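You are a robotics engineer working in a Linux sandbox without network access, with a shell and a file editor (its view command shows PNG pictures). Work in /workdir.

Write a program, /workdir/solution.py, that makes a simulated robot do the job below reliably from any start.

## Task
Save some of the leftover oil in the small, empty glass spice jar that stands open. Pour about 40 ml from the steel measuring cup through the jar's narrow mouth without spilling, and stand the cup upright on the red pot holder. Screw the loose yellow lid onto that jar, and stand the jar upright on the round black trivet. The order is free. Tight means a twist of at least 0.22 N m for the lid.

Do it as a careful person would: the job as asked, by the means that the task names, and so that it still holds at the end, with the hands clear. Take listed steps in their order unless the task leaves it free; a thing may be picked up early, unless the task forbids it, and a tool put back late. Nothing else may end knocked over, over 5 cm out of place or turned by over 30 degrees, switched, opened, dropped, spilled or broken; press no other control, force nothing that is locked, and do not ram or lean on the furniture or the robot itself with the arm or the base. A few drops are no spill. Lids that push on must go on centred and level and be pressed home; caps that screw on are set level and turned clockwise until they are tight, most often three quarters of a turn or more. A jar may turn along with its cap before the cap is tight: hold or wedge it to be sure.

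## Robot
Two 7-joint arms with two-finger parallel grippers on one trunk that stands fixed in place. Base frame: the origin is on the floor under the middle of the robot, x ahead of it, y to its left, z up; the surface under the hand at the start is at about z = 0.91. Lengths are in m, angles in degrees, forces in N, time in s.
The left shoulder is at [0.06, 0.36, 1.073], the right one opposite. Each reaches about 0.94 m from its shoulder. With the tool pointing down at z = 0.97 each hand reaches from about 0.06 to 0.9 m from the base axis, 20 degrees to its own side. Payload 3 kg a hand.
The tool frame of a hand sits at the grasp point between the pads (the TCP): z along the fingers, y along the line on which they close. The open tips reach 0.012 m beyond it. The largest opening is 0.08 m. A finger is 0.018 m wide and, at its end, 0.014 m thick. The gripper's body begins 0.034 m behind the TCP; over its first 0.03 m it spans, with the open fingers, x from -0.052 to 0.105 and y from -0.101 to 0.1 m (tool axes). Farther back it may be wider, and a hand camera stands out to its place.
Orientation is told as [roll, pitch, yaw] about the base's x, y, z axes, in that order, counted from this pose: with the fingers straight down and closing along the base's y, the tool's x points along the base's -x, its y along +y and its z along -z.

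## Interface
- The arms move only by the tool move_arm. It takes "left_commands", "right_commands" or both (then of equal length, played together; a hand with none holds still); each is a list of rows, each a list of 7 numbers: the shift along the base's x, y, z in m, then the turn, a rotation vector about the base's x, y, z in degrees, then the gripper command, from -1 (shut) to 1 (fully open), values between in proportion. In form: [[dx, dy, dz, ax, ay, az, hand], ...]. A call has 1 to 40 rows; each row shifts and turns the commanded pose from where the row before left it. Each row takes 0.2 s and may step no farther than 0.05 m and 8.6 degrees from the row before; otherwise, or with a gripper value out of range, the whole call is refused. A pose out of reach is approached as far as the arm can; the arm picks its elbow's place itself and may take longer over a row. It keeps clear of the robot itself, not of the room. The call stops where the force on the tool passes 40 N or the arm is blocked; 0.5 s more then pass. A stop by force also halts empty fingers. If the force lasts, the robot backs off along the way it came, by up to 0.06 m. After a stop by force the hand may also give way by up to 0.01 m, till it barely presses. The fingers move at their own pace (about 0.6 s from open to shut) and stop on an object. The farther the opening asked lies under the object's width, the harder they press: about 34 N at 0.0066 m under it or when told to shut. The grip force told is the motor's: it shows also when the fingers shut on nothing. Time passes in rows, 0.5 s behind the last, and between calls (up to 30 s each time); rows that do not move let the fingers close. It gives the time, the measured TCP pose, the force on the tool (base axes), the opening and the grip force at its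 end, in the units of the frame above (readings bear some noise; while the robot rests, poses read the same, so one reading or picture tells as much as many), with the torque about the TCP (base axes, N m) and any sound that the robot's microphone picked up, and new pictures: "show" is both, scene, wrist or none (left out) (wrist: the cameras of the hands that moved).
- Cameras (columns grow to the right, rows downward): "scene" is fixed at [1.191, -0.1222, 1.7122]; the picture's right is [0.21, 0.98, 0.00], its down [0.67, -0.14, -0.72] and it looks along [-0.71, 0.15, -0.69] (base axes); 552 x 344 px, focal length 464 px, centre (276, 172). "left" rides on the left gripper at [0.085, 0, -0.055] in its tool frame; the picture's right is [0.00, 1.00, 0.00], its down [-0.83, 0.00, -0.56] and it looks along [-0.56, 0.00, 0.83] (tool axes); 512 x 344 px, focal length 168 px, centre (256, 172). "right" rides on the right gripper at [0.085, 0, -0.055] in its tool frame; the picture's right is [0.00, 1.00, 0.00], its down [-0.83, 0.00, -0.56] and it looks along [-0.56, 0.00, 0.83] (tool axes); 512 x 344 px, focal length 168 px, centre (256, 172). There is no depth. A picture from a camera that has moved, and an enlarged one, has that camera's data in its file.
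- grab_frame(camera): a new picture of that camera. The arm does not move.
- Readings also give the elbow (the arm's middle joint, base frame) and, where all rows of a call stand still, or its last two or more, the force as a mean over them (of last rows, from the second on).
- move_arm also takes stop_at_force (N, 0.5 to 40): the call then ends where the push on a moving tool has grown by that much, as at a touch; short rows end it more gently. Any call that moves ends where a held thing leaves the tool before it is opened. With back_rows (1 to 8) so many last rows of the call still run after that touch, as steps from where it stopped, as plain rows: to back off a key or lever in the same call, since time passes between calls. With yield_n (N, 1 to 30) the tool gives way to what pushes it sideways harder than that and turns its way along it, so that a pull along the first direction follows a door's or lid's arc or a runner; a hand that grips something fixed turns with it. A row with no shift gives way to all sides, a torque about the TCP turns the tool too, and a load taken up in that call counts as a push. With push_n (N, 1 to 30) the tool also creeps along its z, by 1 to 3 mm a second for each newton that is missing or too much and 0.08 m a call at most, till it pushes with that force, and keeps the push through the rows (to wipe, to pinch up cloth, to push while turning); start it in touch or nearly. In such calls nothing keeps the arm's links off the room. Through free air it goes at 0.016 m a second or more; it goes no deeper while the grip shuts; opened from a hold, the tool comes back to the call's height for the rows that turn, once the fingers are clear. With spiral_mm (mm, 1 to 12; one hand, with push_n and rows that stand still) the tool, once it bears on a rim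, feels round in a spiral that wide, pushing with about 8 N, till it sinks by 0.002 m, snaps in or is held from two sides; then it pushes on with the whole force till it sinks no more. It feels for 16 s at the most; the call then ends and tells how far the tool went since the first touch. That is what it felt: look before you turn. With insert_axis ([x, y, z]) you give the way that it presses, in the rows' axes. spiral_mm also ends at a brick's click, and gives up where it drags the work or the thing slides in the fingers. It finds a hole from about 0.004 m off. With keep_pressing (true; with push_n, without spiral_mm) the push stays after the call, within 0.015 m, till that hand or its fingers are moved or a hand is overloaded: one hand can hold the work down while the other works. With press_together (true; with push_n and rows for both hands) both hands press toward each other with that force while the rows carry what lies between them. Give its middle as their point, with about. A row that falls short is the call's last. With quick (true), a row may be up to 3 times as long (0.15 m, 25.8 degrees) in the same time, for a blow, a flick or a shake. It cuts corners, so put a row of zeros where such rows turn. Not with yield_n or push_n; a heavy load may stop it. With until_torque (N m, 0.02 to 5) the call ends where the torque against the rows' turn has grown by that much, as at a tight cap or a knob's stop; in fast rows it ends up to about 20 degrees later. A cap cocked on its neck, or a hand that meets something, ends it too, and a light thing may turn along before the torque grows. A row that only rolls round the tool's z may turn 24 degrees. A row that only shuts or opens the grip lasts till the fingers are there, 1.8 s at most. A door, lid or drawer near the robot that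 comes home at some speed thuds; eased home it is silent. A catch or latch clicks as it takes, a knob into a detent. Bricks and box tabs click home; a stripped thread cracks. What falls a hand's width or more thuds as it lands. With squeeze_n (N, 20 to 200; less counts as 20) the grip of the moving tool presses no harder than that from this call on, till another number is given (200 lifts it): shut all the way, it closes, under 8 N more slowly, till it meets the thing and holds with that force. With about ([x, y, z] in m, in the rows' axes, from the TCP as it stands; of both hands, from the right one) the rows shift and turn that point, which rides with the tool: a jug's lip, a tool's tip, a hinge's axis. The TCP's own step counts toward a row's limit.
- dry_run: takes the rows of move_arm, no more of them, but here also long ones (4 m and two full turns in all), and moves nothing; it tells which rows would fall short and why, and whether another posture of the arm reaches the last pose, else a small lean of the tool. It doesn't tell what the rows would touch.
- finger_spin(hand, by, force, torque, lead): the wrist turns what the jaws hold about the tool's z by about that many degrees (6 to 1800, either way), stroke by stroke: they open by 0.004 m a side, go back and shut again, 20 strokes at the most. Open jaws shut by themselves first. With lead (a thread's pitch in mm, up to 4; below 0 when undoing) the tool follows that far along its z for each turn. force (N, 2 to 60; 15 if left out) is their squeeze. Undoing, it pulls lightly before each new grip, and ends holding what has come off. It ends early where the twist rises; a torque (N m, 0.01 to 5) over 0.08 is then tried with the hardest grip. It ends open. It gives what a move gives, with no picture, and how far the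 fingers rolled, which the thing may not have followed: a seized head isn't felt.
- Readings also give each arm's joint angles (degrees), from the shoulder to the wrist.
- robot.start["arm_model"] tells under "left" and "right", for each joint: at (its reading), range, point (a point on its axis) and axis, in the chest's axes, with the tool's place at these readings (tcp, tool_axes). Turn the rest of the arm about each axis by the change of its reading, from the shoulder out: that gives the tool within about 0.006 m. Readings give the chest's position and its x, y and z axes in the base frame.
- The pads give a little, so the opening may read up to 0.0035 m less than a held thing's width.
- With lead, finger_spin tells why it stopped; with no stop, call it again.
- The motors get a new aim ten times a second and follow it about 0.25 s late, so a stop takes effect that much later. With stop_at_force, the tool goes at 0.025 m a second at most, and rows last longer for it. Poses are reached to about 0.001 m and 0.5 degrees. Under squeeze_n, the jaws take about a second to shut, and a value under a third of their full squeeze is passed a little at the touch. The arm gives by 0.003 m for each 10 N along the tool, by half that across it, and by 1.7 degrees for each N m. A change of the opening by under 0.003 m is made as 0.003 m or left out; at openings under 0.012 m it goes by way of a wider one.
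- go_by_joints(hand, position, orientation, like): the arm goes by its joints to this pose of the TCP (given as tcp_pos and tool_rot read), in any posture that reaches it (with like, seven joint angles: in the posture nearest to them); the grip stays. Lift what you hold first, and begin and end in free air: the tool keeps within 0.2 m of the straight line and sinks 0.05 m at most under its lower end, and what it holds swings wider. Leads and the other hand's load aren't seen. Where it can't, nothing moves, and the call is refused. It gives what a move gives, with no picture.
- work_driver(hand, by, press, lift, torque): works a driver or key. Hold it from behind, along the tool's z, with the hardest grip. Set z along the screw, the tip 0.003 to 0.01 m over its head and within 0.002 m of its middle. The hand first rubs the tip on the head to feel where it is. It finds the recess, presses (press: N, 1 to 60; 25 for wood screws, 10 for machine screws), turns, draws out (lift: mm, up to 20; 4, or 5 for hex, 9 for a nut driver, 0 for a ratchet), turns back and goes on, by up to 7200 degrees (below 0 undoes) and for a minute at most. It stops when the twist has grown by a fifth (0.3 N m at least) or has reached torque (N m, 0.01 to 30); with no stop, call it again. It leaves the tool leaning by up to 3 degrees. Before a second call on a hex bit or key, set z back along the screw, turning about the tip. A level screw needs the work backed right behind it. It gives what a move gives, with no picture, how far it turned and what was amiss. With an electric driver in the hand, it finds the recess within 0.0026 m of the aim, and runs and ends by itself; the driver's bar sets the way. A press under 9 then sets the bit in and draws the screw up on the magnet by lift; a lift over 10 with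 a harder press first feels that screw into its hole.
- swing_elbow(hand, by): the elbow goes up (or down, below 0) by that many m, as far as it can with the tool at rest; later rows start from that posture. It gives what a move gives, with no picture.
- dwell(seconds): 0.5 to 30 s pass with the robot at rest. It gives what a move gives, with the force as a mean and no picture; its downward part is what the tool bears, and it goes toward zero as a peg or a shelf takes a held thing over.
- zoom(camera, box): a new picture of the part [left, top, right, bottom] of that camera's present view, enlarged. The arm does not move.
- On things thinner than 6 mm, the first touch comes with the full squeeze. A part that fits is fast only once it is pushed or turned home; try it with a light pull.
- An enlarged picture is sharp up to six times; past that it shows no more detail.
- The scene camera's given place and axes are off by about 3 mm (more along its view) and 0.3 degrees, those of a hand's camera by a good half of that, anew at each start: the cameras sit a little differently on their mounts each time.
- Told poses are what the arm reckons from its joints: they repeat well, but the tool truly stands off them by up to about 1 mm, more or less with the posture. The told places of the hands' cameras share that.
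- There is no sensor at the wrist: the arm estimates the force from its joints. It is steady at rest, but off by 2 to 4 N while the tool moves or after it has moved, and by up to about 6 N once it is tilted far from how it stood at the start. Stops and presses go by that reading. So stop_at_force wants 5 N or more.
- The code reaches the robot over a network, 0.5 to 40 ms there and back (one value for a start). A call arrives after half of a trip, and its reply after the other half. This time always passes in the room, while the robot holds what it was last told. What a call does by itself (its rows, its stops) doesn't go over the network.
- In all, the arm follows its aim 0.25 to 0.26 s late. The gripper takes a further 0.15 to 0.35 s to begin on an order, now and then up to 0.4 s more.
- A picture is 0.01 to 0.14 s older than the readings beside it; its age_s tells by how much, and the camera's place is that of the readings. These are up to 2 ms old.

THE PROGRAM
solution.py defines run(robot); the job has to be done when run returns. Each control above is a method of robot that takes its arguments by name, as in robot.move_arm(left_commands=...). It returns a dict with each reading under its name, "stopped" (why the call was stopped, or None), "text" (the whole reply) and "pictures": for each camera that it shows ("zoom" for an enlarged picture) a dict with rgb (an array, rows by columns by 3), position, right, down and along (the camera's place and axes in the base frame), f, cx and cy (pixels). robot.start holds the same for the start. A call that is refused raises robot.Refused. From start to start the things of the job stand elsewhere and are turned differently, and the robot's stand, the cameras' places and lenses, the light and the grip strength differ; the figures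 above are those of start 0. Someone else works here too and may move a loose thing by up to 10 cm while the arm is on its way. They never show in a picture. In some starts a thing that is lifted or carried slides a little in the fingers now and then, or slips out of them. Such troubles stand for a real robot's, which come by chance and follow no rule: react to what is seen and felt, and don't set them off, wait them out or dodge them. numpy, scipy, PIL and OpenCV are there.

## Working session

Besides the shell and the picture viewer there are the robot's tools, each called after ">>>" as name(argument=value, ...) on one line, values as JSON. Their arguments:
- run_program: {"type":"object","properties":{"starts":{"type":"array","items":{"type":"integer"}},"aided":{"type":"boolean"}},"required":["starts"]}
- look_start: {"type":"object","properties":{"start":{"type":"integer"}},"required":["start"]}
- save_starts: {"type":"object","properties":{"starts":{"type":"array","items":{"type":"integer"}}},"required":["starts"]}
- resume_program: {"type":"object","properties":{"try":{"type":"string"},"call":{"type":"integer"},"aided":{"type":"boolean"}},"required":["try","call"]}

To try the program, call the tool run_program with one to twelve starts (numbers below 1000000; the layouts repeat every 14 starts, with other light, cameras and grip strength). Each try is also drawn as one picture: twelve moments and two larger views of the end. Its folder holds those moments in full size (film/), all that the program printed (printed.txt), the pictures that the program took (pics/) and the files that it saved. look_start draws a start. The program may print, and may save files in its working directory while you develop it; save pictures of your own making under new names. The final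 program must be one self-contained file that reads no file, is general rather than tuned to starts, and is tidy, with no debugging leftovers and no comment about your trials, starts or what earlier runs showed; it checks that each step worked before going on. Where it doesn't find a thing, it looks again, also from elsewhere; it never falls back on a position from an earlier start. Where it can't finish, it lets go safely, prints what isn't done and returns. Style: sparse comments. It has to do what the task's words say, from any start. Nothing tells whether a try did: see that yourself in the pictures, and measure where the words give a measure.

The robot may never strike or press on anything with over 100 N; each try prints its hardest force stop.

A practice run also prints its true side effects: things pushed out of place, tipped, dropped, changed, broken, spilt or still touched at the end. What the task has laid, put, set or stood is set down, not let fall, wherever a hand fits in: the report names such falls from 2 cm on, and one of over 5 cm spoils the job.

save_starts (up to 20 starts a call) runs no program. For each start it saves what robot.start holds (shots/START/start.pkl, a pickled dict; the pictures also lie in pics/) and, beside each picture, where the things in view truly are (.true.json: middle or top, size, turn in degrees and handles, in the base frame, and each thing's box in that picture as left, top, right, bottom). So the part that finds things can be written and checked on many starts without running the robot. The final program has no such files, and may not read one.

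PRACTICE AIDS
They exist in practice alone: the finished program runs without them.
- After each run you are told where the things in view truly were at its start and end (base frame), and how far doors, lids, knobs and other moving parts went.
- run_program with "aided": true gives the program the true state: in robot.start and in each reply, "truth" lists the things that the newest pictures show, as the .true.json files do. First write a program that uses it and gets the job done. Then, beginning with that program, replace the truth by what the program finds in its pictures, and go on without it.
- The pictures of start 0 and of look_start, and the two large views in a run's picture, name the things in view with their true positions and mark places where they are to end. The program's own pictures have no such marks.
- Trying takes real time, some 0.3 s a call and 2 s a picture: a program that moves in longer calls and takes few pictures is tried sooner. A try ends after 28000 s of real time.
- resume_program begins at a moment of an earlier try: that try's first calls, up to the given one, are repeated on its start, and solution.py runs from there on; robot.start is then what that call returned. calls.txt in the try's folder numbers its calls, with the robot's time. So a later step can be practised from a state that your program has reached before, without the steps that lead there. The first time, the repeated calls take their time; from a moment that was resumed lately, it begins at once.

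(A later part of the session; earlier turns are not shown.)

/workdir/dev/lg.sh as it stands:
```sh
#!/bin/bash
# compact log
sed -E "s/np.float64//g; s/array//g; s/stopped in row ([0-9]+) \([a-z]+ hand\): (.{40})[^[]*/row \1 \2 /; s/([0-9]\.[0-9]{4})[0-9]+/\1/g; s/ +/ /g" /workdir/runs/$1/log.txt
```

```bash
cd /workdir; cat dev/parts/20_view.py dev/parts/30_survey.py dev/parts/40_fits.py dev/parts/45_oil.py
```

```text
# ---------------------------------------------------------------- pictures

class View:
    """A picture with its camera; colours are scaled so that the counter is (1, 1, 1)."""

    def __init__(self, picture, position=None, white=(160.0, 160.0, 160.0)):
        self.rgb = picture["rgb"].astype(np.float32) / np.float32(white)
        self.axes = np.array([picture["right"], picture["down"], picture["along"]], float)
        self.position = np.array(picture["position"] if position is None else position, float)
        self.f = picture["f"]
        self.centre = np.array([picture["cx"], picture["cy"]])

    def project(self, points):
        d = (np.asarray(points) - self.position) @ self.axes.T
        return self.centre + self.f * d[..., :2] / np.maximum(d[..., 2:], 1e-3)

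    def sample(self, points, image=None):
        """Values of the image at 3-D points; NaN outside the picture."""
        image = self.rgb if image is None else image
        uv = (self.project(points) - 0.5).astype(np.float32)
        rows = uv.reshape(-1, uv.shape[-2], 2)
        parts = [cv2.remap(image, rows[i:i + 30000], None, cv2.INTER_LINEAR, borderValue=(np.nan,) * 3)
                 for i in range(0, len(rows), 30000)]
        return np.concatenate(parts).reshape(uv.shape[:-1] + image.shape[2:])

    def hide_hand(self):
        """Blank what the hand's own open fingers and body may cover."""
        slope = self.centre + self.f * np.array([
            [-1.6, 1.1], [-1.6, 0.8], [-1.2, 0.74], [-0.62, 0.23], [-0.35, 0.23], [-0.35, 0.58], [-0.66, 0.8],
            [0.66, 0.8], [0.35, 0.58], [0.35, 0.23], [0.62, 0.23], [1.2, 0.74], [1.6, 0.8], [1.6, 1.1]])
        mask = cv2.fillPoly(np.zeros(self.rgb.shape[:2], np.uint8), [np.int32(slope)], 1)
        self.rgb[mask > 0] = np.nan
        return self

    def hide(self, points):
        """Blank what lies behind the hull of these points."""
        hull = cv2.convexHull(np.int32(np.clip(self.project(points).reshape(-1, 2), -1e4, 1e4)))
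        self.rgb[cv2.fillPoly(np.zeros(self.rgb.shape[:2], np.uint8), [hull], 1) > 0] = np.nan
        return self

    @property
    def light(self):
        return np.log(self.rgb.mean(2) + 0.05)

    @property
    def yellow(self):
        r, g, b = np.moveaxis(self.rgb, 2, 0)
        return (np.minimum(r, g) - b) / (g + 0.05)

    @property
    def oily(self):
        return np.log((self.rgb[..., 1] + 0.03) / (self.rgb[..., 2] + 0.03))

    @property
    def copper(self):
        return np.log((self.rgb[..., 0] + 0.03) / (self.rgb[..., 1] + 0.03))

    @property
    def red(self):
        r, g, b = np.moveaxis(self.rgb, 2, 0)
        return (r - np.maximum(g, b)) / (r + 0.05)

    @property
    def edges(self):
        smooth = cv2.GaussianBlur(self.light, (3, 3), 0.6)
        return np.hypot(cv2.Sobel(smooth, cv2.CV_32F, 1, 0), cv2.Sobel(smooth, cv2.CV_32F, 0, 1)) / 8


def counter_colour(picture):
    view = View(picture, white=(1, 1, 1)).hide_hand()
    spots = np.stack(np.meshgrid(np.linspace(0.45, 0.8, 40), np.linspace(-0.2, 0.3, 40), [TABLE]), -1)
    return np.nanmedian(view.sample(spots.reshape(40, 40, 3)).reshape(-1, 3), axis=0)


def camera_offset(picture, opening):
    """Where a hand camera sits off its drawing, from the edges of the dark finger pads."""
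    lines = []
    for s in (-1, 1):
        y = s * (opening / 2 + np.array([0.0091, 0.0075, 0.003, 0.008]))
        lines += [([0.009, y[0], -0.002], [0.009, y[0], 0.009], [0, s, 0]),
                  ([0.006, y[1], -0.0062], [-0.005, y[1], -0.0062], [0, s, 0]),
                  ([0.009, y[2], 0.0094], [0.009, y[3], 0.0094], [0, 0, 1.8])]
    first, last, outward = np.array(lines).transpose(1, 0, 2)[:, :, None]
    points = first + (last - first) * np.linspace(0, 1, 10)[:, None]
    view = View(picture, CAMERA_PLACE)
    view.axes = CAMERA_AXES
    root = np.sqrt(view.rgb.mean(2))
    offset = np.zeros(3)
    for step, n, image, reach in ((7e-4, 9, view.light, 8e-4), (2e-4, 4, root, 5e-4), (5e-5, 4, root, 5e-4)):
        steps = np.arange(-n, n + 1) * step
        tries = offset + np.stack(np.meshgrid(steps, steps, steps), -1).reshape(-1, 3)
        seen = points - tries[:, None, None]
        rise = (view.sample(seen + reach * outward, image) - view.sample(seen - reach * outward, image)).mean(-1)
        offset = tries[np.argmax((np.sign(rise) * np.sqrt(abs(rise))).sum(1))]
    return offset


# ---------------------------------------------------------------- overview of the counter

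CELL = 0.0025
GRID = np.stack(np.meshgrid(np.arange(0.22, 0.98, CELL), np.arange(-0.62, 0.62, CELL), indexing="ij"), -1)


def plan_view(view, image, height):
    return view.sample(np.dstack([GRID, np.full(GRID.shape[:2], TABLE + height)]), image)


def shifted(plan, offset):
    move = np.float32([[1, 0, -offset[1] / CELL], [0, 1, -offset[0] / CELL]])
    return cv2.warpAffine(plan, move, plan.shape[::-1], borderValue=np.nan)


def known_mean(values, share=0.5):
    values = np.asarray(values)
    count = np.isfinite(values).sum(0)
    return np.where(count >= max(1, share * len(values)), np.nansum(values, 0) / np.maximum(count, 1), np.nan)


def band_mean(plan, inner, outer):
    n = int(outer / CELL)
    radius = np.hypot(*np.mgrid[-n:n + 1, -n:n + 1]) * CELL
    kernel = ((radius >= inner) & (radius <= outer)).astype(np.float32)
    kernel /= kernel.sum()
    known = cv2.filter2D(np.isfinite(plan).astype(np.float32), -1, kernel, borderType=cv2.BORDER_CONSTANT)
    total = cv2.filter2D(np.nan_to_num(plan), -1, kernel, borderType=cv2.BORDER_CONSTANT)
    return np.where(known > 0.6, total / np.maximum(known, 0.1), np.nan).astype(np.float32)


def lid_score(view, base=0.0):
    yellow = np.clip(plan_view(view, view.yellow, base + LID_Z - 0.004), 0, 0.35) / 0.35
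    return band_mean(yellow, 0, 0.015) - 2 * band_mean(yellow, 0.03, 0.04)


def cap_score(view):
    return lid_score(view, CAP_Z)


def pad_score(view):
    red = np.clip(plan_view(view, view.red, PAD_Z) * 5 - 1, 0, 1)
    return band_mean(red, 0, 0.1) - band_mean(red, 0.13, 0.15)


def trivet_score(view):
    light = cv2.GaussianBlur(plan_view(view, view.light, TRIVET_Z), (3, 3), 1)
    steps = [shifted(light, (TRIVET_R + 0.007) * u) - shifted(light, (TRIVET_R - 0.005) * u)
             for u in heading(np.arange(0, 360, 12.0))]
    colour = plan_view(view, np.maximum(view.red, view.yellow), TRIVET_Z)
    return known_mean(np.tanh(np.array(steps) / 0.3)) - 2 * band_mean(np.maximum(colour, 0), 0, 0.08)


def cup_score(view):
    light = plan_view(view, view.light, CUP_RIM_Z)
    dx, dy = cv2.Sobel(light, cv2.CV_32F, 0, 1) / 8, cv2.Sobel(light, cv2.CV_32F, 1, 0) / 8
    rim = []
    for u in heading(np.arange(0, 360, 10.0)):
        across = cv2.dilate(abs(dx * u[0] + dy * u[1]) - 1.5 * abs(dx * u[1] - dy * u[0]), np.ones((2, 2)))
        rim.append(shifted(np.where(np.isfinite(dx), np.tanh(across / 0.04), np.nan), CUP_RIM_R * u + CELL / 2))
    oil = band_mean(np.clip(plan_view(view, view.yellow, CUP_RIM_Z), 0, 0.2) / 0.2, 0, 0.035)
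    return 0.8 * known_mean(rim, 0.6) + 0.4 * np.minimum(oil, 0.5)


def jar_score(view):
    """A slim column of glass edges, with plain counter to both sides and no colour in it."""
    edges = view.edges
    plain = np.nanmedian(plan_view(view, edges, 0)[(abs(GRID - [0.62, 0]) < [0.2, 0.3]).all(-1)])
    busy = np.tanh(np.maximum(edges - 2 * plain, 0) / 0.025)
    away = GRID - view.position[:2]
    side = away[..., ::-1] * [1, -1] / np.maximum(np.linalg.norm(away, axis=-1, keepdims=True), 1e-6)
    levels = [band_mean(plan_view(view, busy, h), 0, 0.02) for h in (0.02, 0.055, 0.075, 0.095)]
    beside = [view.sample(np.dstack([GRID + s * side, np.full(GRID.shape[:2], TABLE + h)]), busy)
              for s in (-0.04, -0.033, 0.033, 0.04) for h in (0.02, 0.04, 0.06, 0.08, 0.1)]
    colour = band_mean(plan_view(view, np.maximum(view.yellow, view.red), 0.095), 0, 0.018)
    column = np.average(levels, 0, [1, 1, 2, 2]) + 0.5 * np.minimum(np.min(levels, 0), 0.4)
    return column - 1.5 * known_mean(beside) - 3 * np.maximum(colour - 0.05, 0)


SCORES = {"lid": lid_score, "cap": cap_score, "pad": pad_score,
          "trivet": trivet_score, "cup": cup_score, "jar": jar_score}


def candidates(name, views, near=None):
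    """The likeliest places of a thing within its hand's reach, as (score, xy), on which the views agree."""
    scores = np.array([SCORES[name](view) for view in views])
    seen = np.isfinite(scores).sum(0)
    weakest = np.where(np.isfinite(scores), scores, np.inf).min(0)
    total = np.nan_to_num((known_mean(scores, 0) + weakest) / 2 * np.where(seen > 1, 1, 0.7), nan=-1)
    shoulder = SHOULDER["right" if name in ("cup", "pad") else "left"]
    across, reach = -np.sign(shoulder[1]) * GRID[..., 1], np.linalg.norm(GRID - shoulder, axis=-1)
    total[(GRID[..., 0] < 0.28) | (across > 0.25) | (across < -0.5) | (reach > 0.92)] = -1
    if near is not None:
        total[np.linalg.norm(GRID - near[:2], axis=-1) > 0.13] = -1
    found = []
    for _ in range(3):
        best = np.unravel_index(np.argmax(total), total.shape)
        found.append((float(total[best]), GRID[best].copy()))
        total[np.linalg.norm(GRID - GRID[best], axis=-1) < 0.05] = -1
    return found


# ---------------------------------------------------------------- close looks

LEVEL = np.eye(3)[:2]
BEARINGS = np.arange(0, 360, 0.5)
RING = heading(np.arange(0, 360, 4.0))
JAR_SHAPE = np.array([[JAR_R, 0.002], [JAR_R, JAR_SHOULDER_Z], [0.018, 0.075], [0.018, 0.081], [NECK_R, 0.083],
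                      [NECK_R, 0.097], [0.016, JAR_TOP_Z]])
LID_SHAPE = np.array([[LID_R, 0.0], [LID_R, 0.015], [0.0187, 0.017], [0.017, LID_Z]])
HANDLE_SHAPE = np.array([[0.045, 0.008], [0.075, 0.0084], [0.095, 0.0094], [0.112, 0.0103], [0.117, 0.0095]])


def search(score, centre, reach, step, axes=LEVEL):
    """The best score on a grid around a centre, and where it is."""
    ticks = np.arange(-round(reach / step), round(reach / step) + 1) * step
    tries = centre + np.stack(np.meshgrid(*[ticks] * len(axes)), -1).reshape(-1, len(axes)) @ axes
    scores = np.nan_to_num(np.concatenate([score(part) for part in np.array_split(tries, len(tries) // 2000 + 1)]))
    return float(scores.max()), tries[np.argmax(scores)]


def contrast(view, image, points, across):
    return view.sample(points + across, image) - view.sample(points - across, image)


def outline(view, shape, foot, lowest=0.0):
    """Points on the outline of an upright round thing, counted from its foot, and their normals."""
    z = np.union1d(shape[:, 1], np.arange(shape[0, 1], shape[-1, 1], 0.005))
    r = np.interp(z, shape[:, 1], shape[:, 0])
    scale = 1 / (view.position[2] - foot[2] - z)
    centres = (foot - view.position)[:2] * scale[:, None]
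    flat = centres[:, None] + (r * scale)[:, None, None] * RING[:, :2]
    covered = (np.linalg.norm(flat[:, :, None] - centres, axis=-1) < r * scale * 0.9995).any(-1)
    level, spoke = np.nonzero(~covered & (z >= lowest)[:, None])
    return r[level, None] * RING[spoke] + z[level, None] * UP, RING[spoke]


def shoulder_band(view, foot):
    """Both edges of the dark band on the near side of the jar's shoulder, and their normals."""
    near = RING[RING @ (view.position - foot) >= 0]
    return np.r_[JAR_R * near + JAR_SHOULDER_Z * UP, 0.0197 * near + 0.0724 * UP], np.r_[0.55 * near - 0.83 * UP, -near]


def fit_edges(view, image, edges_at, foot, reach, axes=LEVEL):
    """Where the image rises most evenly across a thing's edges: how well, from 0 to 1, and the foot."""
    def score(feet):
        steps = [contrast(view, image, feet[:, None] + offsets, width * normals) for offsets, normals in edges]
        return np.mean([known_mean(np.tanh(4 * each.T), 0.4) for each in steps], 0)

    for reach, step, width in ((reach, 1e-3, 1e-3), (2e-3, 4e-4, 7e-4), (6e-4, 1e-4, 5e-4)):
        edges = edges_at(foot)
        quality, foot = search(score, foot, reach, step, axes)
    return quality, foot


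def fit_jar(view, foot, reach=0.015):
    def edges_at(at):
        return [outline(view, JAR_SHAPE, at, 0.058), shoulder_band(view, at)]

    return fit_edges(view, view.light, edges_at, foot, reach)


def fit_lid(view, foot, reach=0.015, axes=LEVEL):
    return fit_edges(view, -view.yellow, lambda at: [outline(view, LID_SHAPE, at)], foot, reach, axes)


def looks_hollow(view, foot):
    """Whether the lid shows its dark inside."""
    top = foot + LID_Z * UP + 0.0165 * RING
    return np.nanmedian(contrast(view, view.light, top, 0.0015 * RING)) > 0.25


def fit_cup(view, foot, reach=0.015):
    light, rim = view.light, CUP_RIM_R * RING + CUP_RIM_Z * UP

    def score(feet):
        points = feet[:, None] + rim
        edges = [abs(contrast(view, light, points - inset * RING, 7e-4 * RING)) for inset in (0, 0.0012)]
        return known_mean(np.tanh(sum(edges).T / 0.4))

    return search(score, search(score, foot, reach, 1e-3)[1], 1.5e-3, 2.5e-4)


def handle_scores(view, foot):
    """For each bearing from the cup, how well the handle's sides, root and print are seen there."""
    light = view.light

    def patch(lengths, widths):
        lengths, widths = np.broadcast_arrays(lengths, widths)
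        points = np.multiply.outer(lengths, heading(BEARINGS)) + np.multiply.outer(widths, heading(BEARINGS + 90))
        return view.sample(foot + HANDLE_Z * UP + points, light)

    lengths = np.linspace(0.047, 0.116, 36).reshape(9, 4)
    half = np.interp(lengths, *HANDLE_SHAPE.T)
    sides = []
    for s in (-1, 1):
        steps = np.diff([patch(lengths, s * (half + out)).mean(1) for out in (-0.0016, 0, 0.0016)], axis=0)
        sides.append(known_mean(np.tanh(abs(steps).sum(0) / 0.15), 0.3))
    rings, strip = np.arange(0.0415, 0.048, 0.001)[:, None], np.linspace(-0.005, 0.005, 6)
    bend, *beside = (np.ptp(patch(rings, off + strip).mean(1), axis=0) for off in (0, -0.015, 0.015))
    letters, *blank = (abs(np.diff(patch(np.arange(a, b, 0.0015)[:, None], [-0.002, 0, 0.002]), axis=0)).mean((0, 1))
                       for a, b in ((0.067, 0.098), (0.052, 0.064), (0.102, 0.114)))
    cues = [*sides, np.minimum(*sides), np.tanh((bend - np.minimum(*beside)) / 0.3),
            np.tanh(np.maximum(letters - np.fmax(*blank), 0) / 0.04)]
    return np.nan_to_num(cues).mean(0)


def fit_held_cup(view, place, frame):
    """Quality, the rim's middle and the rotation by which the cup sags, both in the tool's frame.

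    A roll about the handle shows at the edge of the copper or glaring floor, once that is clear of the oil.
    """
    light = view.light
    floor = view.copper + np.maximum(light, 0)
    arc, dry = heading(np.arange(-160, 161, 3.0)), heading(np.arange(35, 146, 3.0))

    def score(tries, width, with_floor):
        axes = Rotation.from_rotvec(tries[:, 3:] / -CUP_GRIP).as_matrix() @ frame.T
        middles = place + tries[:, None, :3] @ axes
        rim = contrast(view, light, middles + CUP_RIM_R * arc @ axes, width * arc @ axes)
        total = known_mean(np.tanh(abs(rim).T / 0.3))
        if with_floor:
            edge = middles + ((CUP_FLOOR_R - 5e-4) * dry + CUP_DEPTH * UP) @ axes
            total -= 0.5 * known_mean(np.tanh(contrast(view, floor, edge, 0.001 * dry @ axes).T / 0.3))
        return total

    roll = [3] if frame[2, 1] > 0.45 else []
    free = [0, 1, 2, 4] + roll
    best = np.array([CUP_GRIP, 0, CUP_GRIP_Z - CUP_RIM_Z, 0, -0.011, 0])
    for reach, step, width, loose in ((0.019, 5e-4, 5e-4, [0, 4]), (0.004, 8e-4, 5e-4, free[:4]),
                                      (0.008, 2e-4, 3e-4, roll), (0.0012, 4e-4, 3e-4, free), (2e-4, 1e-4, 3e-4, free)):
        if loose:
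            best = search(lambda tries: score(tries, width, 3 in loose), best, reach, step, np.eye(6)[loose])[1]
    sag = np.degrees(best[3:] / CUP_GRIP)
    return float(score(best[None], 3e-4, False)[0]), turn(sag, 1) @ best[:3], sag


# ---------------------------------------------------------------- oil
# The cup's frame has its origin in the middle of the rim and its z toward the floor.

def wall_radius(depth):
    return np.interp(depth, [0, CUP_DEPTH], [CUP_MOUTH_R, CUP_FLOOR_R])


def oil_below(up, level):
    depths = (np.arange(100) + 0.5) * CUP_DEPTH / 100
    radii = wall_radius(depths)
    cut = np.clip((level - up[2] * depths) / (np.hypot(up[0], up[1]) + 1e-9) / radii, -1, 1)
    return 1e6 * CUP_DEPTH * np.mean(radii ** 2 * (np.pi - np.arccos(cut) + cut * np.sqrt(1 - cut ** 2)))


def oil_kept(tilt):
    up = turn([1, 0, 0], tilt) @ -UP
    return oil_below(up, -CUP_MOUTH_R * up[1] - RUN_OFF)


def tilt_keeping(volume):
    return brentq(lambda tilt: oil_kept(tilt) - np.clip(volume, 0.5, 190), 1, 90)


def fit_cup_oil(view, middle, axes):
    """Quality and volume of the oil in the tilted cup, from its shore line on wall and floor."""
    oily, up = view.oily, axes[2]
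    slope = np.hypot(up[0], up[1])
    uphill = up * [1, 1, 0] / slope
    spokes = RING[RING @ uphill < -0.1]
    climbs = up - (spokes @ up)[:, None] * spokes
    chord = np.outer(np.arange(-14, 15) * 0.0025, np.cross(UP, uphill))
    across = np.r_[climbs / np.linalg.norm(climbs, axis=1, keepdims=True), np.tile(uphill, (len(chord), 1))]

    def score(level):
        depths = (level - CUP_MOUTH_R * spokes @ up) / (up[2] + (CUP_FLOOR_R - CUP_MOUTH_R) / CUP_DEPTH * spokes @ up)
        wall = wall_radius(depths)[:, None] * spokes + depths[:, None] * UP
        floor = chord + (level - up[2] * CUP_DEPTH) / slope * uphill
        inside = np.r_[(depths > 0.001) & (depths < CUP_DEPTH - 0.003),
                       np.linalg.norm(floor, axis=1) < CUP_FLOOR_R - 0.003]
        steps = contrast(view, oily, middle + np.r_[wall, floor + CUP_DEPTH * UP] @ axes.T, 0.0012 * across @ axes.T)
        return -np.nansum(np.tanh(steps[inside] / 0.3)) / (inside.sum() + 15)

    levels = np.arange(up[2] * CUP_DEPTH - slope * CUP_FLOOR_R + 0.008, -0.005, 2e-4)
    scores = np.convolve([score(level) for level in levels], [0.25, 0.5, 0.25], "same")
    return float(scores.max()), oil_below(up, levels[np.argmax(scores)])


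def fit_jar_oil(view, foot):
    """Quality and volume of the oil in the jar, from how large its surface looks from above."""
    blue = np.log(view.rgb[..., 2] + 0.05)

    def score(middles):
        return known_mean(np.tanh(contrast(view, blue, middles[:, None] + JAR_BORE_R * RING, 3e-4 * RING).T / 0.5), 0.4)

    fits = [(*search(score, foot + level * UP, 0.002, 2.5e-4), level) for level in np.arange(JAR_FLOOR_Z, 0.054, 5e-4)]
    quality, _, level = max(fits, key=lambda fit: fit[0])
    return quality, 1e6 * np.pi * JAR_BORE_R ** 2 * (level - JAR_FLOOR_Z)
```

```bash
cd /workdir; for d in runs/036_* runs/033_*; do bash dev/lg.sh $(basename $d) | grep "fit_lid \[0.01\]" | sed -E 's/.*-> \(([0-9.]+).*/\1/' | tr '\n' ' '; echo; done; awk 'length>120' dev/src.py; python -m pyflakes dev/src.py 2>&1 | head
```

```text
0.7497 0.8020 0.8227 
0.7272 0.8052 0.7915 
0.6550 0.6755 0.6694 
0.7595 0.7887 0.8232 
0.7234 0.7177 0.6970 
0.7373 0.7323 0.7250 
0.7593 0.7682 0.7656 
0.8000 0.8115 0.8189 
0.7302 0.8101 0.7462 
0.7308 0.7450 0.8118 
0.6860 0.6989 0.7203 
0.7741 0.7558 0.7053 
0.7577 0.7610 0.7501 
0.7384 0.7878 0.8418 
0.7838 0.8170 0.8014 
0.7622 0.7545 0.7979 
0.6514 0.6995 0.7659 
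0.7724 0.7971 0.7311 
0.7478 0.7653 0.7352 
0.6715 0.7140 0.6900 0.7221 0.7253 
0.6966 0.7040 0.8708 
0.7891 0.7866 0.7757 
0.7359 0.7503 0.7873 
0.7608 0.8135 0.7657 
python3.13: No module named pyflakes
```

```bash
cd /workdir; for d in runs/0{29,3,4}*; do if grep -q -i "trouble" $d/printed.txt 2>/dev/null; then echo "$d: $(grep -i trouble $d/printed.txt | cut -c1-150 | tr '\n' '|')"; fi; done; bash dev/lg.sh 049_start260007 | grep -E "!!|TROUBLE|>>" | cut -c1-220; cp dev/src.py solution.py
```

```text
runs/032_start28: Trouble: the jar is not under the cup.|Trouble: the trivet has moved.|
runs/032_start29: Trouble: the jar is not where it was.|Trouble: the lid is not where it was.|
runs/032_start30: Trouble: the cup is not where it was.|Trouble: the lid is not where it was.|Trouble: the jar is not under the lid.|
runs/032_start31: Trouble: the cup is not where it was.|Trouble: the cup has moved.|Trouble: the jar is not under the cup.|
runs/032_start32: Trouble: the trivet has moved.|Trouble: stopped in row 2 (left hand): the held thing left the tool.|
runs/032_start33: Trouble: the jar is not where it was.|Trouble: the cup is not where it was.|Trouble: the trivet has moved.|
runs/032_start36: Trouble: the lid is not where it was.|
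runs/033_start205: Trouble: stopped in row 5 (right hand): the held thing left the tool.|Trouble: stopped in row 9 (right hand): the held thing left the tool.|
runs/033_start207: Trouble: stopped in row 5 (left hand): the held thing left the tool.|Trouble: the lid does not go over the jar's neck.|Trouble: the lid does not go over the jar's neck.|Trouble: stopped in row 19 (left hand): the held thing left the tool.|
runs/036_start202: Trouble: stopped in row 7 (right hand): the held thing left the tool.|
runs/041_start260007: Trouble: stopped in row 4 (left hand): the held thing left the tool.|Trouble: the lid slipped out of the hand.|Trouble: the cap was not found.|Trouble: the cap was not found.|Trouble: the cap was not found.|Trouble: the cap was not found.|Trouble: the cap was not found.|Trouble: the cap was not found.|
runs/047_start260007: Trouble: the cap was not found.|Trouble: the cap was not found.|Trouble: the cap was not found.|Trouble: the cap was not found.|Trouble: the cap was not found.|Trouble: the cap was not found.|Trouble: the cap was not found.|Trouble: the cap was not found.|Trouble: the cap was not found.|Trouble: the cap was not found.|Trouble: the cap was not found.|Trouble: the cap was not found.|Trouble: the cap was not found.|Trouble: the cap was not found.|Trouble: the cap was not found.|Trouble: the cap was not found.|
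runs/049_start260007: Trouble: the lid does not sit well in the hand.|Trouble: stopped in row 25 (left hand): the held thing left the tool.|Trouble: the cap was not found.|Trouble: the cap was not found.|Trouble: the cap was not found.|Trouble: the cap was not found.|Trouble: the cap was not found.|Trouble: the cap was not found.|Trouble: the cap was not found.|Trouble: the cap was not found.|Trouble: the cap was not found.|Trouble: the cap was not found.|Trouble: the cap was not found.|Trouble: the cap was not found.|Trouble: the cap was not found.|Trouble: the cap was not found.|
>> let_go []
>> put_lid_down []
 !! left move_arm row 5 the force on the tool changed by as much [] [0.6291 0.0018 1.0125] 0.0387
>> find ['cap']
>> take_lid ['cap']
>> tighten []
>> see_held_lid []
TROUBLE the lid does not sit well in the hand
>> let_go []
>> put_lid_down []
 !! left move_arm row 5 the force on the tool changed by as much [] [0.631 0.0093 1.0111] 0.0384
>> find ['cap']
>> take_lid ['cap']
>> tighten []
 !! left move_arm row 25 the held thing left the tool; the comman ['heard: thud', 'stopped in row 25 (left hand): the held thing left the tool; the commanded pose is now the measured one'] [0.602 0.0672 1.1025] 0.0
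TROUBLE stopped in row 25 (left hand): the held thing left the tool
>> let_go []
>> find ['cap']
TROUBLE the cap was not found
>> let_go []
>> find ['cap']
TROUBLE the cap was not found
>> let_go []
>> find ['cap']
TROUBLE the cap was not found
>> let_go []
>> find ['cap']
TROUBLE the cap was not found
>> let_go []
>> find ['cap']
TROUBLE the cap was not found
>> let_go []
>> find ['cap']
TROUBLE the cap was not found
>> stand_jar []
>> find ['trivet']
>> find ['cap']
TROUBLE the cap was not found
>> let_go []
>> stand_jar []
>> find ['trivet']
>> find ['cap']
TROUBLE the cap was not found
>> let_go []
>> stand_jar []
>> find ['trivet']
>> find ['cap']
TROUBLE the cap was not found
>> let_go []
>> stand_jar []
>> find ['trivet']
>> find ['cap']
TROUBLE the cap was not found
>> let_go []
>> stand_jar []
>> find ['trivet']
>> find ['cap']
TROUBLE the cap was not found
>> let_go []
>> stand_jar []
>> find ['trivet']
>> find ['cap']
TROUBLE the cap was not found
>> let_go []
>> stand_jar []
>> find ['trivet']
>> find ['cap']
TROUBLE the cap was not found
>> let_go []
>> stand_jar []
>> find ['trivet']
>> find ['cap']
TROUBLE the cap was not found
>> let_go []
```

>>> run_program(starts=[260007,302,310002,310003,310004,310005,310006,310007])

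```text
start 260007: the program ran to its end; ended at 462 s after 244 calls; force stops 0; side effects: none; picture: runs/050_start260007/film.png
truly, at the start (base frame, m): measuring cup middle [0.485, -0.022, 0.936], turned -90.0 degrees; paprika jar middle [0.629, 0.002, 0.96], turned 162.0 degrees; pot holder middle [0.63, -0.29, 0.916], turned 90.0 degrees; trivet top [0.786, 0.239, 0.928], turned -107.0 degrees; lid middle [0.59, -0.43, 1.004], turned 90.0 degrees; oregano jar middle [0.59, -0.43, 0.96], turned 90.0 degrees; lid middle [0.57, 0.12, 0.919], turned 90.0 degrees; salt shaker middle [0.58, -0.57, 0.954], turned 90.0 degrees
truly, at the end (base frame, m): measuring cup middle [0.644, -0.259, 0.947], turned 75.0 degrees; paprika jar middle [0.779, 0.242, 0.978], turned -13.0 degrees; pot holder middle [0.63, -0.29, 0.916], turned 90.0 degrees; trivet top [0.786, 0.239, 0.928], turned -107.0 degrees; pepper mill middle [0.53, -0.65, 1.0], turned 90.0 degrees; lid middle [0.59, -0.43, 1.004], turned 90.0 degrees; salt shaker middle [0.58, -0.57, 0.954], turned 90.0 degrees; oregano jar middle [0.59, -0.43, 0.96], turned 90.0 degrees
truly, parts that move: heat dial turns from 0 (shut) to 180 (open) degrees: 0 at the start, 0 to 0 on the way, 0 at the end; kitchen timer's dial turns from 0 (shut) to 355 (open) degrees: 0 at the start, 0 to 0 on the way, 0 at the end
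The jar holds about 38 ml.
The lid is turned on with about 0.52 N m.
Done.

start 302: the program ran to its end; ended at 433 s after 237 calls; force stops 0; side effects: none; picture: runs/050_start302/film.png
truly, at the start (base frame, m): measuring cup middle [0.487, -0.132, 0.936], turned 3.0 degrees; paprika jar middle [0.564, 0.04, 0.96], turned -96.0 degrees; pot holder middle [0.58, -0.29, 0.916], turned 90.0 degrees; trivet top [0.623, 0.274, 0.928], turned 152.0 degrees; trivet middle [0.623, 0.274, 0.919], turned 152.0 degrees; lid middle [0.54, -0.43, 1.004], turned 90.0 degrees; lid middle [0.52, 0.12, 0.919], turned 90.0 degrees; oregano jar middle [0.54, -0.43, 0.96], turned 90.0 degrees
truly, at the end (base frame, m): measuring cup middle [0.595, -0.264, 0.947], turned 75.0 degrees; paprika jar middle [0.621, 0.274, 0.978], turned 107.0 degrees; pot holder middle [0.58, -0.29, 0.916], turned 90.0 degrees; trivet top [0.623, 0.274, 0.928], turned 152.0 degrees; lid middle [0.54, -0.43, 1.004], turned 90.0 degrees; pepper mill middle [0.48, -0.65, 1.0], turned 90.0 degrees; salt shaker middle [0.53, -0.57, 0.954], turned 90.0 degrees; oregano jar middle [0.54, -0.43, 0.96], turned 90.0 degrees
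truly, parts that move: heat dial turns from 0 (shut) to 180 (open) degrees: 0 at the start, 0 to 0 on the way, 0 at the end; kitchen timer's dial turns from 0 (shut) to 355 (open) degrees: 0 at the start, 0 to 0 on the way, 0 at the end
The jar holds about 38 ml.
The lid is turned on with about 0.61 N m.
Done.

start 310002: the program ran to its end; ended at 466 s after 240 calls; force stops 0; side effects: none; picture: runs/050_start310002/film.png
truly, at the start (base frame, m): measuring cup middle [0.466, -0.008, 0.936], turned -79.0 degrees; paprika jar middle [0.683, 0.045, 0.96], turned 35.0 degrees; pot holder middle [0.484, -0.272, 0.916], turned -13.0 degrees; trivet top [0.718, 0.281, 0.928], turned 23.0 degrees; lid middle [0.54, -0.43, 1.004], turned 90.0 degrees; oregano jar middle [0.54, -0.43, 0.96], turned 90.0 degrees; trivet middle [0.718, 0.281, 0.919], turned 23.0 degrees; lid middle [0.52, 0.12, 0.919], turned 90.0 degrees
truly, at the end (base frame, m): measuring cup middle [0.483, -0.252, 0.947], turned 75.0 degrees; paprika jar middle [0.715, 0.284, 0.978], turned -136.0 degrees; pot holder middle [0.484, -0.272, 0.916], turned -13.0 degrees; trivet top [0.718, 0.281, 0.928], turned 23.0 degrees; lid middle [0.54, -0.43, 1.004], turned 90.0 degrees; pepper mill middle [0.48, -0.65, 1.0], turned 90.0 degrees; salt shaker middle [0.53, -0.57, 0.954], turned 90.0 degrees; oregano jar middle [0.54, -0.43, 0.96], turned 90.0 degrees
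truly, parts that move: heat dial turns from 0 (shut) to 180 (open) degrees: 0 at the start, 0 to 0 on the way, 0 at the end; kitchen timer's dial turns from 0 (shut) to 355 (open) degrees: 0 at the start, 0 to 0 on the way, 0 at the end
The jar holds about 38 ml.
The lid is turned on with about 0.63 N m.
Done.

start 310003: the program ran to its end; ended at 503 s after 273 calls; force stops 0; side effects: none; picture: runs/050_start310003/film.png
truly, at the start (base frame, m): measuring cup middle [0.679, -0.052, 0.936], turned 1.0 degrees; paprika jar middle [0.525, 0.224, 0.96], turned -126.0 degrees; pot holder middle [0.58, -0.29, 0.916], turned 90.0 degrees; trivet top [0.754, 0.271, 0.928], turned 148.0 degrees; lid middle [0.54, -0.43, 1.004], turned 90.0 degrees; trivet middle [0.754, 0.271, 0.919], turned 148.0 degrees; oregano jar middle [0.54, -0.43, 0.96], turned 90.0 degrees; lid middle [0.52, 0.12, 0.919], turned 90.0 degrees; bamboo chopping board middle [0.671, 0.622, 0.915], turned 93.0 degrees
truly, at the end (base frame, m): measuring cup middle [0.597, -0.258, 0.947], turned 75.0 degrees; paprika jar middle [0.758, 0.267, 0.978], turned 43.0 degrees; pot holder middle [0.58, -0.29, 0.916], turned 90.0 degrees; trivet top [0.754, 0.271, 0.928], turned 148.0 degrees; lid middle [0.5, -0.75, 1.087], turned 90.0 degrees; lid middle [0.54, -0.43, 1.004], turned 90.0 degrees; pepper mill middle [0.48, -0.65, 1.0], turned 90.0 degrees; salt shaker middle [0.53, -0.57, 0.954], turned 90.0 degrees; oregano jar middle [0.54, -0.43, 0.96], turned 90.0 degrees; hot sauce bottle middle [0.5, -0.75, 1.001], turned 90.0 degrees
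truly, parts that move: heat dial turns from 0 (shut) to 180 (open) degrees: 0 at the start, 0 to 0 on the way, 0 at the end; kitchen timer's dial turns from 0 (shut) to 355 (open) degrees: 0 at the start, 0 to 0 on the way, 0 at the end
The jar holds about 39 ml.
The lid is turned on with about 0.76 N m.
Done.

start 310004: the program ran to its end; ended at 666 s after 637 calls; force stops 0; side effects: measuring cup tipped; spilled 54 ml or g; measuring cup was dropped, not set down; something was spilt; picture: runs/050_start310004/film.png
truly, at the start (base frame, m): measuring cup middle [0.684, -0.072, 0.936], turned -105.0 degrees; paprika jar middle [0.439, -0.032, 0.96], turned 164.0 degrees; pot holder middle [0.58, -0.34, 0.916], turned 90.0 degrees; trivet top [0.703, 0.206, 0.928], turned -98.0 degrees; lid middle [0.52, 0.07, 0.919], turned 90.0 degrees; trivet middle [0.703, 0.206, 0.919], turned -98.0 degrees; lid middle [0.54, -0.48, 1.004], turned 90.0 degrees
truly, at the end (base frame, m): measuring cup middle [0.543, -0.141, 0.937], turned -176.0 degrees; paprika jar middle [0.439, -0.032, 0.96], turned 164.0 degrees; pot holder middle [0.58, -0.34, 0.916], turned 90.0 degrees; trivet top [0.703, 0.206, 0.928], turned -98.0 degrees; lid middle [0.54, -0.48, 1.004], turned 90.0 degrees; pepper mill middle [0.48, -0.7, 1.0], turned 90.0 degrees; oregano jar middle [0.54, -0.48, 0.96], turned 90.0 degrees; salt shaker middle [0.53, -0.62, 0.954], turned 90.0 degrees
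truly, parts that move: heat dial turns from 0 (shut) to 180 (open) degrees: 0 at the start, 0 to 0 on the way, 0 at the end
Trouble: stopped in row 10 (right hand): the held thing left the tool.
Trouble: the cup was not found.
Trouble: the cup was not found.
Trouble: the cup was not found.
Trouble: the cup was not found.
Trouble: the cup was not found.
Trouble: the cup was not found.
Trouble: the cup was not found.
Not done: pouring the oil, standing the cup on the pot holder, screwing the lid on, standing the jar on the trivet, the last check of the cup.

start 310005: the program ran to its end; ended at 499 s after 271 calls; force stops 0; side effects: none; picture: runs/050_start310005/film.png
truly, at the start (base frame, m): measuring cup middle [0.406, 0.008, 0.936], turned 162.0 degrees; paprika jar middle [0.386, 0.151, 0.96], turned 133.0 degrees; pot holder middle [0.484, -0.213, 0.916], turned -17.0 degrees; trivet top [0.629, 0.232, 0.928], turned -59.0 degrees; trivet middle [0.629, 0.232, 0.919], turned -59.0 degrees; lid middle [0.47, 0.12, 0.919], turned 90.0 degrees; lid middle [0.49, -0.43, 1.004], turned 90.0 degrees
truly, at the end (base frame, m): measuring cup middle [0.487, -0.197, 0.947], turned 75.0 degrees; paprika jar middle [0.634, 0.23, 0.978], turned -42.0 degrees; pot holder middle [0.484, -0.213, 0.916], turned -17.0 degrees; trivet top [0.629, 0.232, 0.928], turned -59.0 degrees; lid middle [0.49, -0.43, 1.004], turned 90.0 degrees; pepper mill middle [0.43, -0.65, 1.0], turned 90.0 degrees; salt shaker middle [0.48, -0.57, 0.954], turned 90.0 degrees; oregano jar middle [0.49, -0.43, 0.96], turned 90.0 degrees; hot sauce bottle middle [0.45, -0.75, 1.001], turned 90.0 degrees
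truly, parts that move: heat dial turns from 0 (shut) to 180 (open) degrees: 0 at the start, 0 to 0 on the way, 0 at the end; kitchen timer's dial turns from 0 (shut) to 355 (open) degrees: 0 at the start, 0 to 0 on the way, 0 at the end
The jar holds about 40 ml.
The lid is turned on with about 0.70 N m.
Done.

start 310006: the program ran to its end; ended at 447 s after 245 calls; force stops 0; side effects: none; picture: runs/050_start310006/film.png
truly, at the start (base frame, m): measuring cup middle [0.442, 0.011, 0.936], turned 46.0 degrees; paprika jar middle [0.57, 0.062, 0.96], turned 164.0 degrees; pot holder middle [0.53, -0.24, 0.916], turned 90.0 degrees; trivet top [0.563, 0.347, 0.928], turned -110.0 degrees; trivet middle [0.563, 0.347, 0.919], turned -110.0 degrees; lid middle [0.49, -0.38, 1.004], turned 90.0 degrees; lid middle [0.47, 0.17, 0.919], turned 90.0 degrees; oregano jar middle [0.49, -0.38, 0.96], turned 90.0 degrees; heat dial middle [0.906, -0.176, 0.978], turned to 0.0 degrees (shut 0.0, open 180.0); stoneware crock middle [0.95, -0.05, 1.043], turned -19.0 degrees; slow cooker middle [0.95, -0.05, 0.998], turned -19.0 degrees
truly, at the end (base frame, m): measuring cup middle [0.545, -0.212, 0.947], turned 75.0 degrees; paprika jar middle [0.565, 0.345, 0.978], turned -13.0 degrees; pot holder middle [0.53, -0.24, 0.916], turned 90.0 degrees; trivet top [0.563, 0.347, 0.928], turned -110.0 degrees; pepper mill middle [0.43, -0.6, 1.0], turned 90.0 degrees; lid middle [0.49, -0.38, 1.004], turned 90.0 degrees; salt shaker middle [0.48, -0.52, 0.954], turned 90.0 degrees; hot sauce bottle middle [0.45, -0.7, 1.001], turned 90.0 degrees; lid middle [0.565, 0.345, 1.022], turned 98.0 degrees; oregano jar middle [0.49, -0.38, 0.96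], turned 90.0 degrees
truly, parts that move: heat dial turns from 0 (shut) to 180 (open) degrees: 0 at the start, 0 to 0 on the way, 0 at the end; kitchen timer's dial turns from 0 (shut) to 355 (open) degrees: 0 at the start, 0 to 0 on the way, 0 at the end
The jar holds about 40 ml.
The lid is turned on with about 0.80 N m.
Done.

start 310007: the program ran to its end; ended at 493 s after 272 calls; force stops 0; side effects: none; picture: runs/050_start310007/film.png
truly, at the start (base frame, m): measuring cup middle [0.603, -0.022, 0.936], turned -140.0 degrees; paprika jar middle [0.794, 0.037, 0.96], turned -112.0 degrees; pot holder middle [0.63, -0.29, 0.916], turned 90.0 degrees; trivet top [0.729, 0.235, 0.928], turned -13.0 degrees; lid middle [0.59, -0.43, 1.004], turned 90.0 degrees; lid middle [0.57, 0.12, 0.919], turned 90.0 degrees; oregano jar middle [0.59, -0.43, 0.96], turned 90.0 degrees; trivet middle [0.729, 0.235, 0.919], turned -13.0 degrees
truly, at the end (base frame, m): measuring cup middle [0.643, -0.265, 0.947], turned 74.0 degrees; paprika jar middle [0.729, 0.237, 0.978], turned 77.0 degrees; pot holder middle [0.63, -0.29, 0.916], turned 90.0 degrees; trivet top [0.729, 0.235, 0.928], turned -13.0 degrees; lid middle [0.55, -0.75, 1.087], turned 90.0 degrees; pepper mill middle [0.53, -0.65, 1.0], turned 90.0 degrees; lid middle [0.59, -0.43, 1.004], turned 90.0 degrees; salt shaker middle [0.58, -0.57, 0.954], turned 90.0 degrees; oregano jar middle [0.59, -0.43, 0.96], turned 90.0 degrees; hot sauce bottle middle [0.55, -0.75, 1.001], turned 90.0 degrees
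truly, parts that move: heat dial turns from 0 (shut) to 180 (open) degrees: 0 at the start, 0 to 0 on the way, 0 at the end; kitchen timer's dial turns from 0 (shut) to 355 (open) degrees: 0 at the start, 0 to 0 on the way, 0 at the end
The jar holds about 40 ml.
The lid is turned on with about 0.71 N m.
Done.
```

View /workdir/runs/050_start310004/film.png

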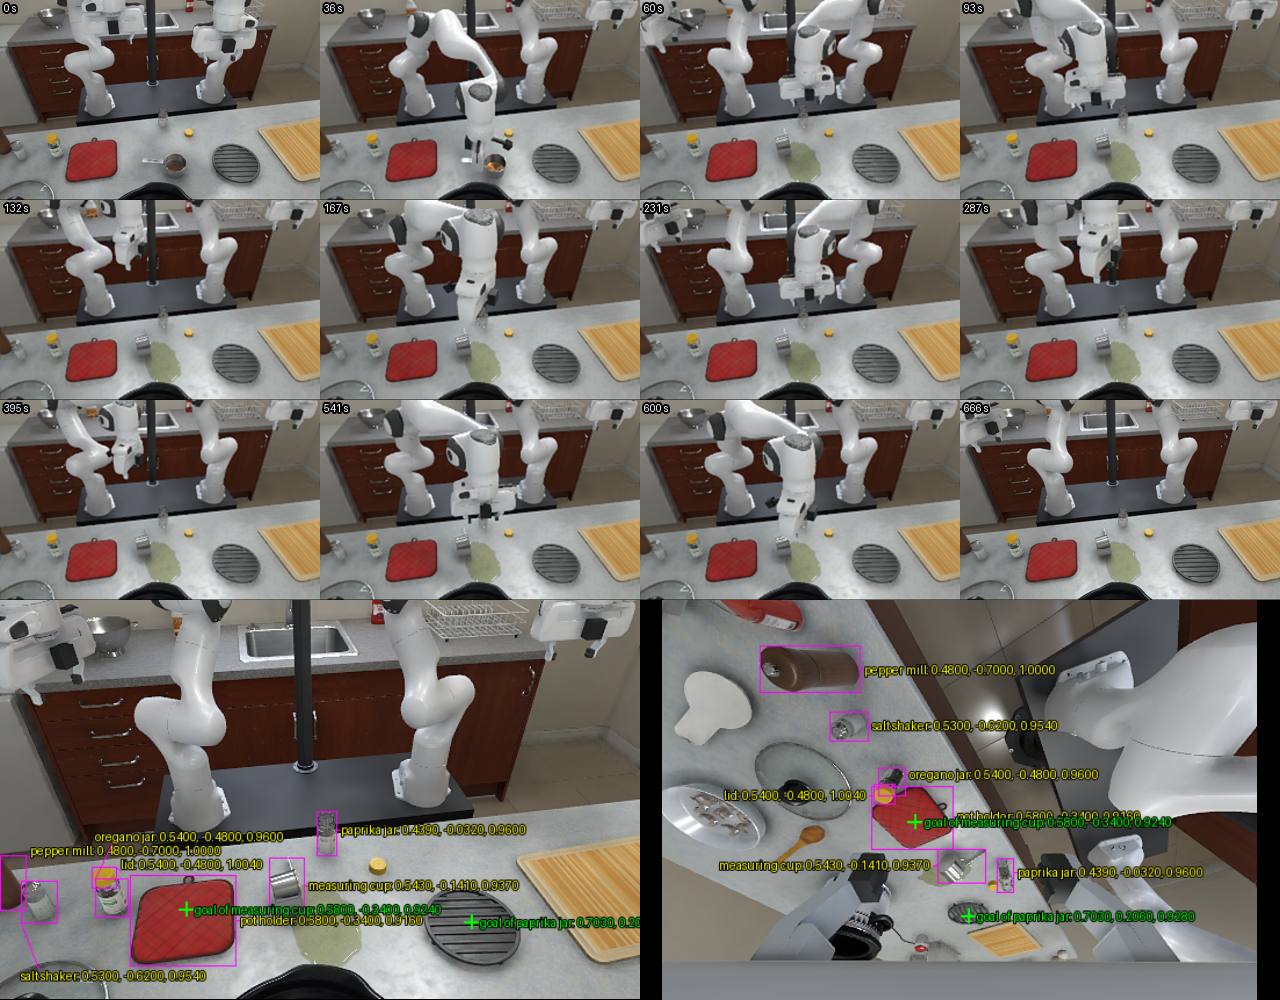

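```bash
cd /workdir; sed -n 1,110p runs/050_start310004/calls.txt | cut -c1-200; ls runs/050_start310004/pics | head -50
```

```text
1 1.4 s move_arm
2 2.1 s move_arm
3 3.1 s dwell
4 3.2 s grab_frame
5 4.4 s dwell
6 4.4 s grab_frame
7 8.9 s go_by_joints
8 9.6 s move_arm
9 12.0 s go_by_joints
10 13.9 s move_arm
11 14.9 s dwell
12 14.9 s zoom
13 16.3 s move_arm
14 19.2 s go_by_joints
15 19.9 s move_arm
16 22.6 s go_by_joints
17 23.5 s move_arm
18 24.6 s dwell
19 24.6 s zoom
20 26.0 s move_arm
21 29.9 s move_arm
22 31.0 s dwell
23 31.0 s zoom
24 31.9 s move_arm
25 35.9 s move_arm
26 36.9 s dwell
27 37.0 s zoom
28 37.9 s move_arm
29 40.0 s move_arm
30 41.0 s dwell
31 41.1 s grab_frame
32 42.5 s move_arm
33 44.9 s move_arm
34 46.5 s move_arm
35 48.3 s move_arm
36 49.8 s move_arm
37 51.0 s move_arm
38 54.1 s go_by_joints
39 54.9 s move_arm
40 55.6 s move_arm
41 58.5 s go_by_joints
42 59.6 s move_arm
43 60.7 s dwell
44 60.7 s zoom
45 62.1 s move_arm
46 65.0 s go_by_joints
47 65.7 s move_arm
48 68.5 s go_by_joints
49 69.5 s move_arm
50 70.5 s dwell
51 70.5 s zoom
52 71.5 s move_arm
53 72.6 s dwell
54 72.6 s zoom
55 73.9 s dwell
56 73.9 s grab_frame
57 75.1 s move_arm
58 76.1 s dwell
59 76.2 s zoom
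60 77.4 s move_arm
61 78.4 s dwell
62 78.4 s zoom
63 79.6 s move_arm
64 81.6 s go_by_joints
65 82.4 s move_arm
66 83.4 s dwell
67 83.4 s grab_frame
68 85.3 s go_by_joints
69 86.0 s move_arm
70 87.0 s dwell
71 87.1 s grab_frame
72 89.7 s move_arm
73 90.8 s dwell
74 90.8 s zoom
75 91.7 s move_arm
76 92.8 s dwell
77 92.8 s zoom
78 94.4 s move_arm
79 95.4 s dwell
80 95.5 s zoom
81 96.6 s move_arm
82 97.7 s dwell
83 97.7 s zoom
84 98.9 s move_arm
85 101.4 s go_by_joints
86 103.1 s move_arm
87 104.1 s dwell
88 104.2 s zoom
89 105.3 s move_arm
90 106.3 s dwell
91 106.3 s zoom
92 107.5 s move_arm
93 109.6 s go_by_joints
94 110.3 s move_arm
95 111.4 s dwell
96 111.4 s grab_frame
97 114.1 s go_by_joints
98 114.9 s move_arm
99 115.9 s dwell
100 115.9 s grab_frame
101 118.5 s move_arm
102 119.6 s dwell
103 119.6 s zoom
104 121.3 s move_arm
105 122.4 s dwell
106 122.4 s zoom
107 124.9 s move_arm
108 126.0 s dwell
109 126.0 s zoom
110 127.1 s move_arm
000_left.json
000_left.png
000_right.json
000_right.png
000_scene.json
000_scene.png
004_left.json
004_left.png
006_right.json
006_right.png
014_zoom.json
014_zoom.png
023_zoom.json
023_zoom.png
028_zoom.json
028_zoom.png
033_zoom.json
033_zoom.png
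038_right.json
038_right.png
054_zoom.json
054_zoom.png
063_zoom.json
063_zoom.png
066_zoom.json
066_zoom.png
068_right.json
068_right.png
072_zoom.json
072_zoom.png
075_zoom.json
075_zoom.png
081_right.json
081_right.png
086_right.json
086_right.png
089_zoom.json
089_zoom.png
093_zoom.json
093_zoom.png
096_zoom.json
096_zoom.png
099_zoom.json
099_zoom.png
106_zoom.json
106_zoom.png
109_zoom.json
109_zoom.png
115_right.json
115_right.png
```

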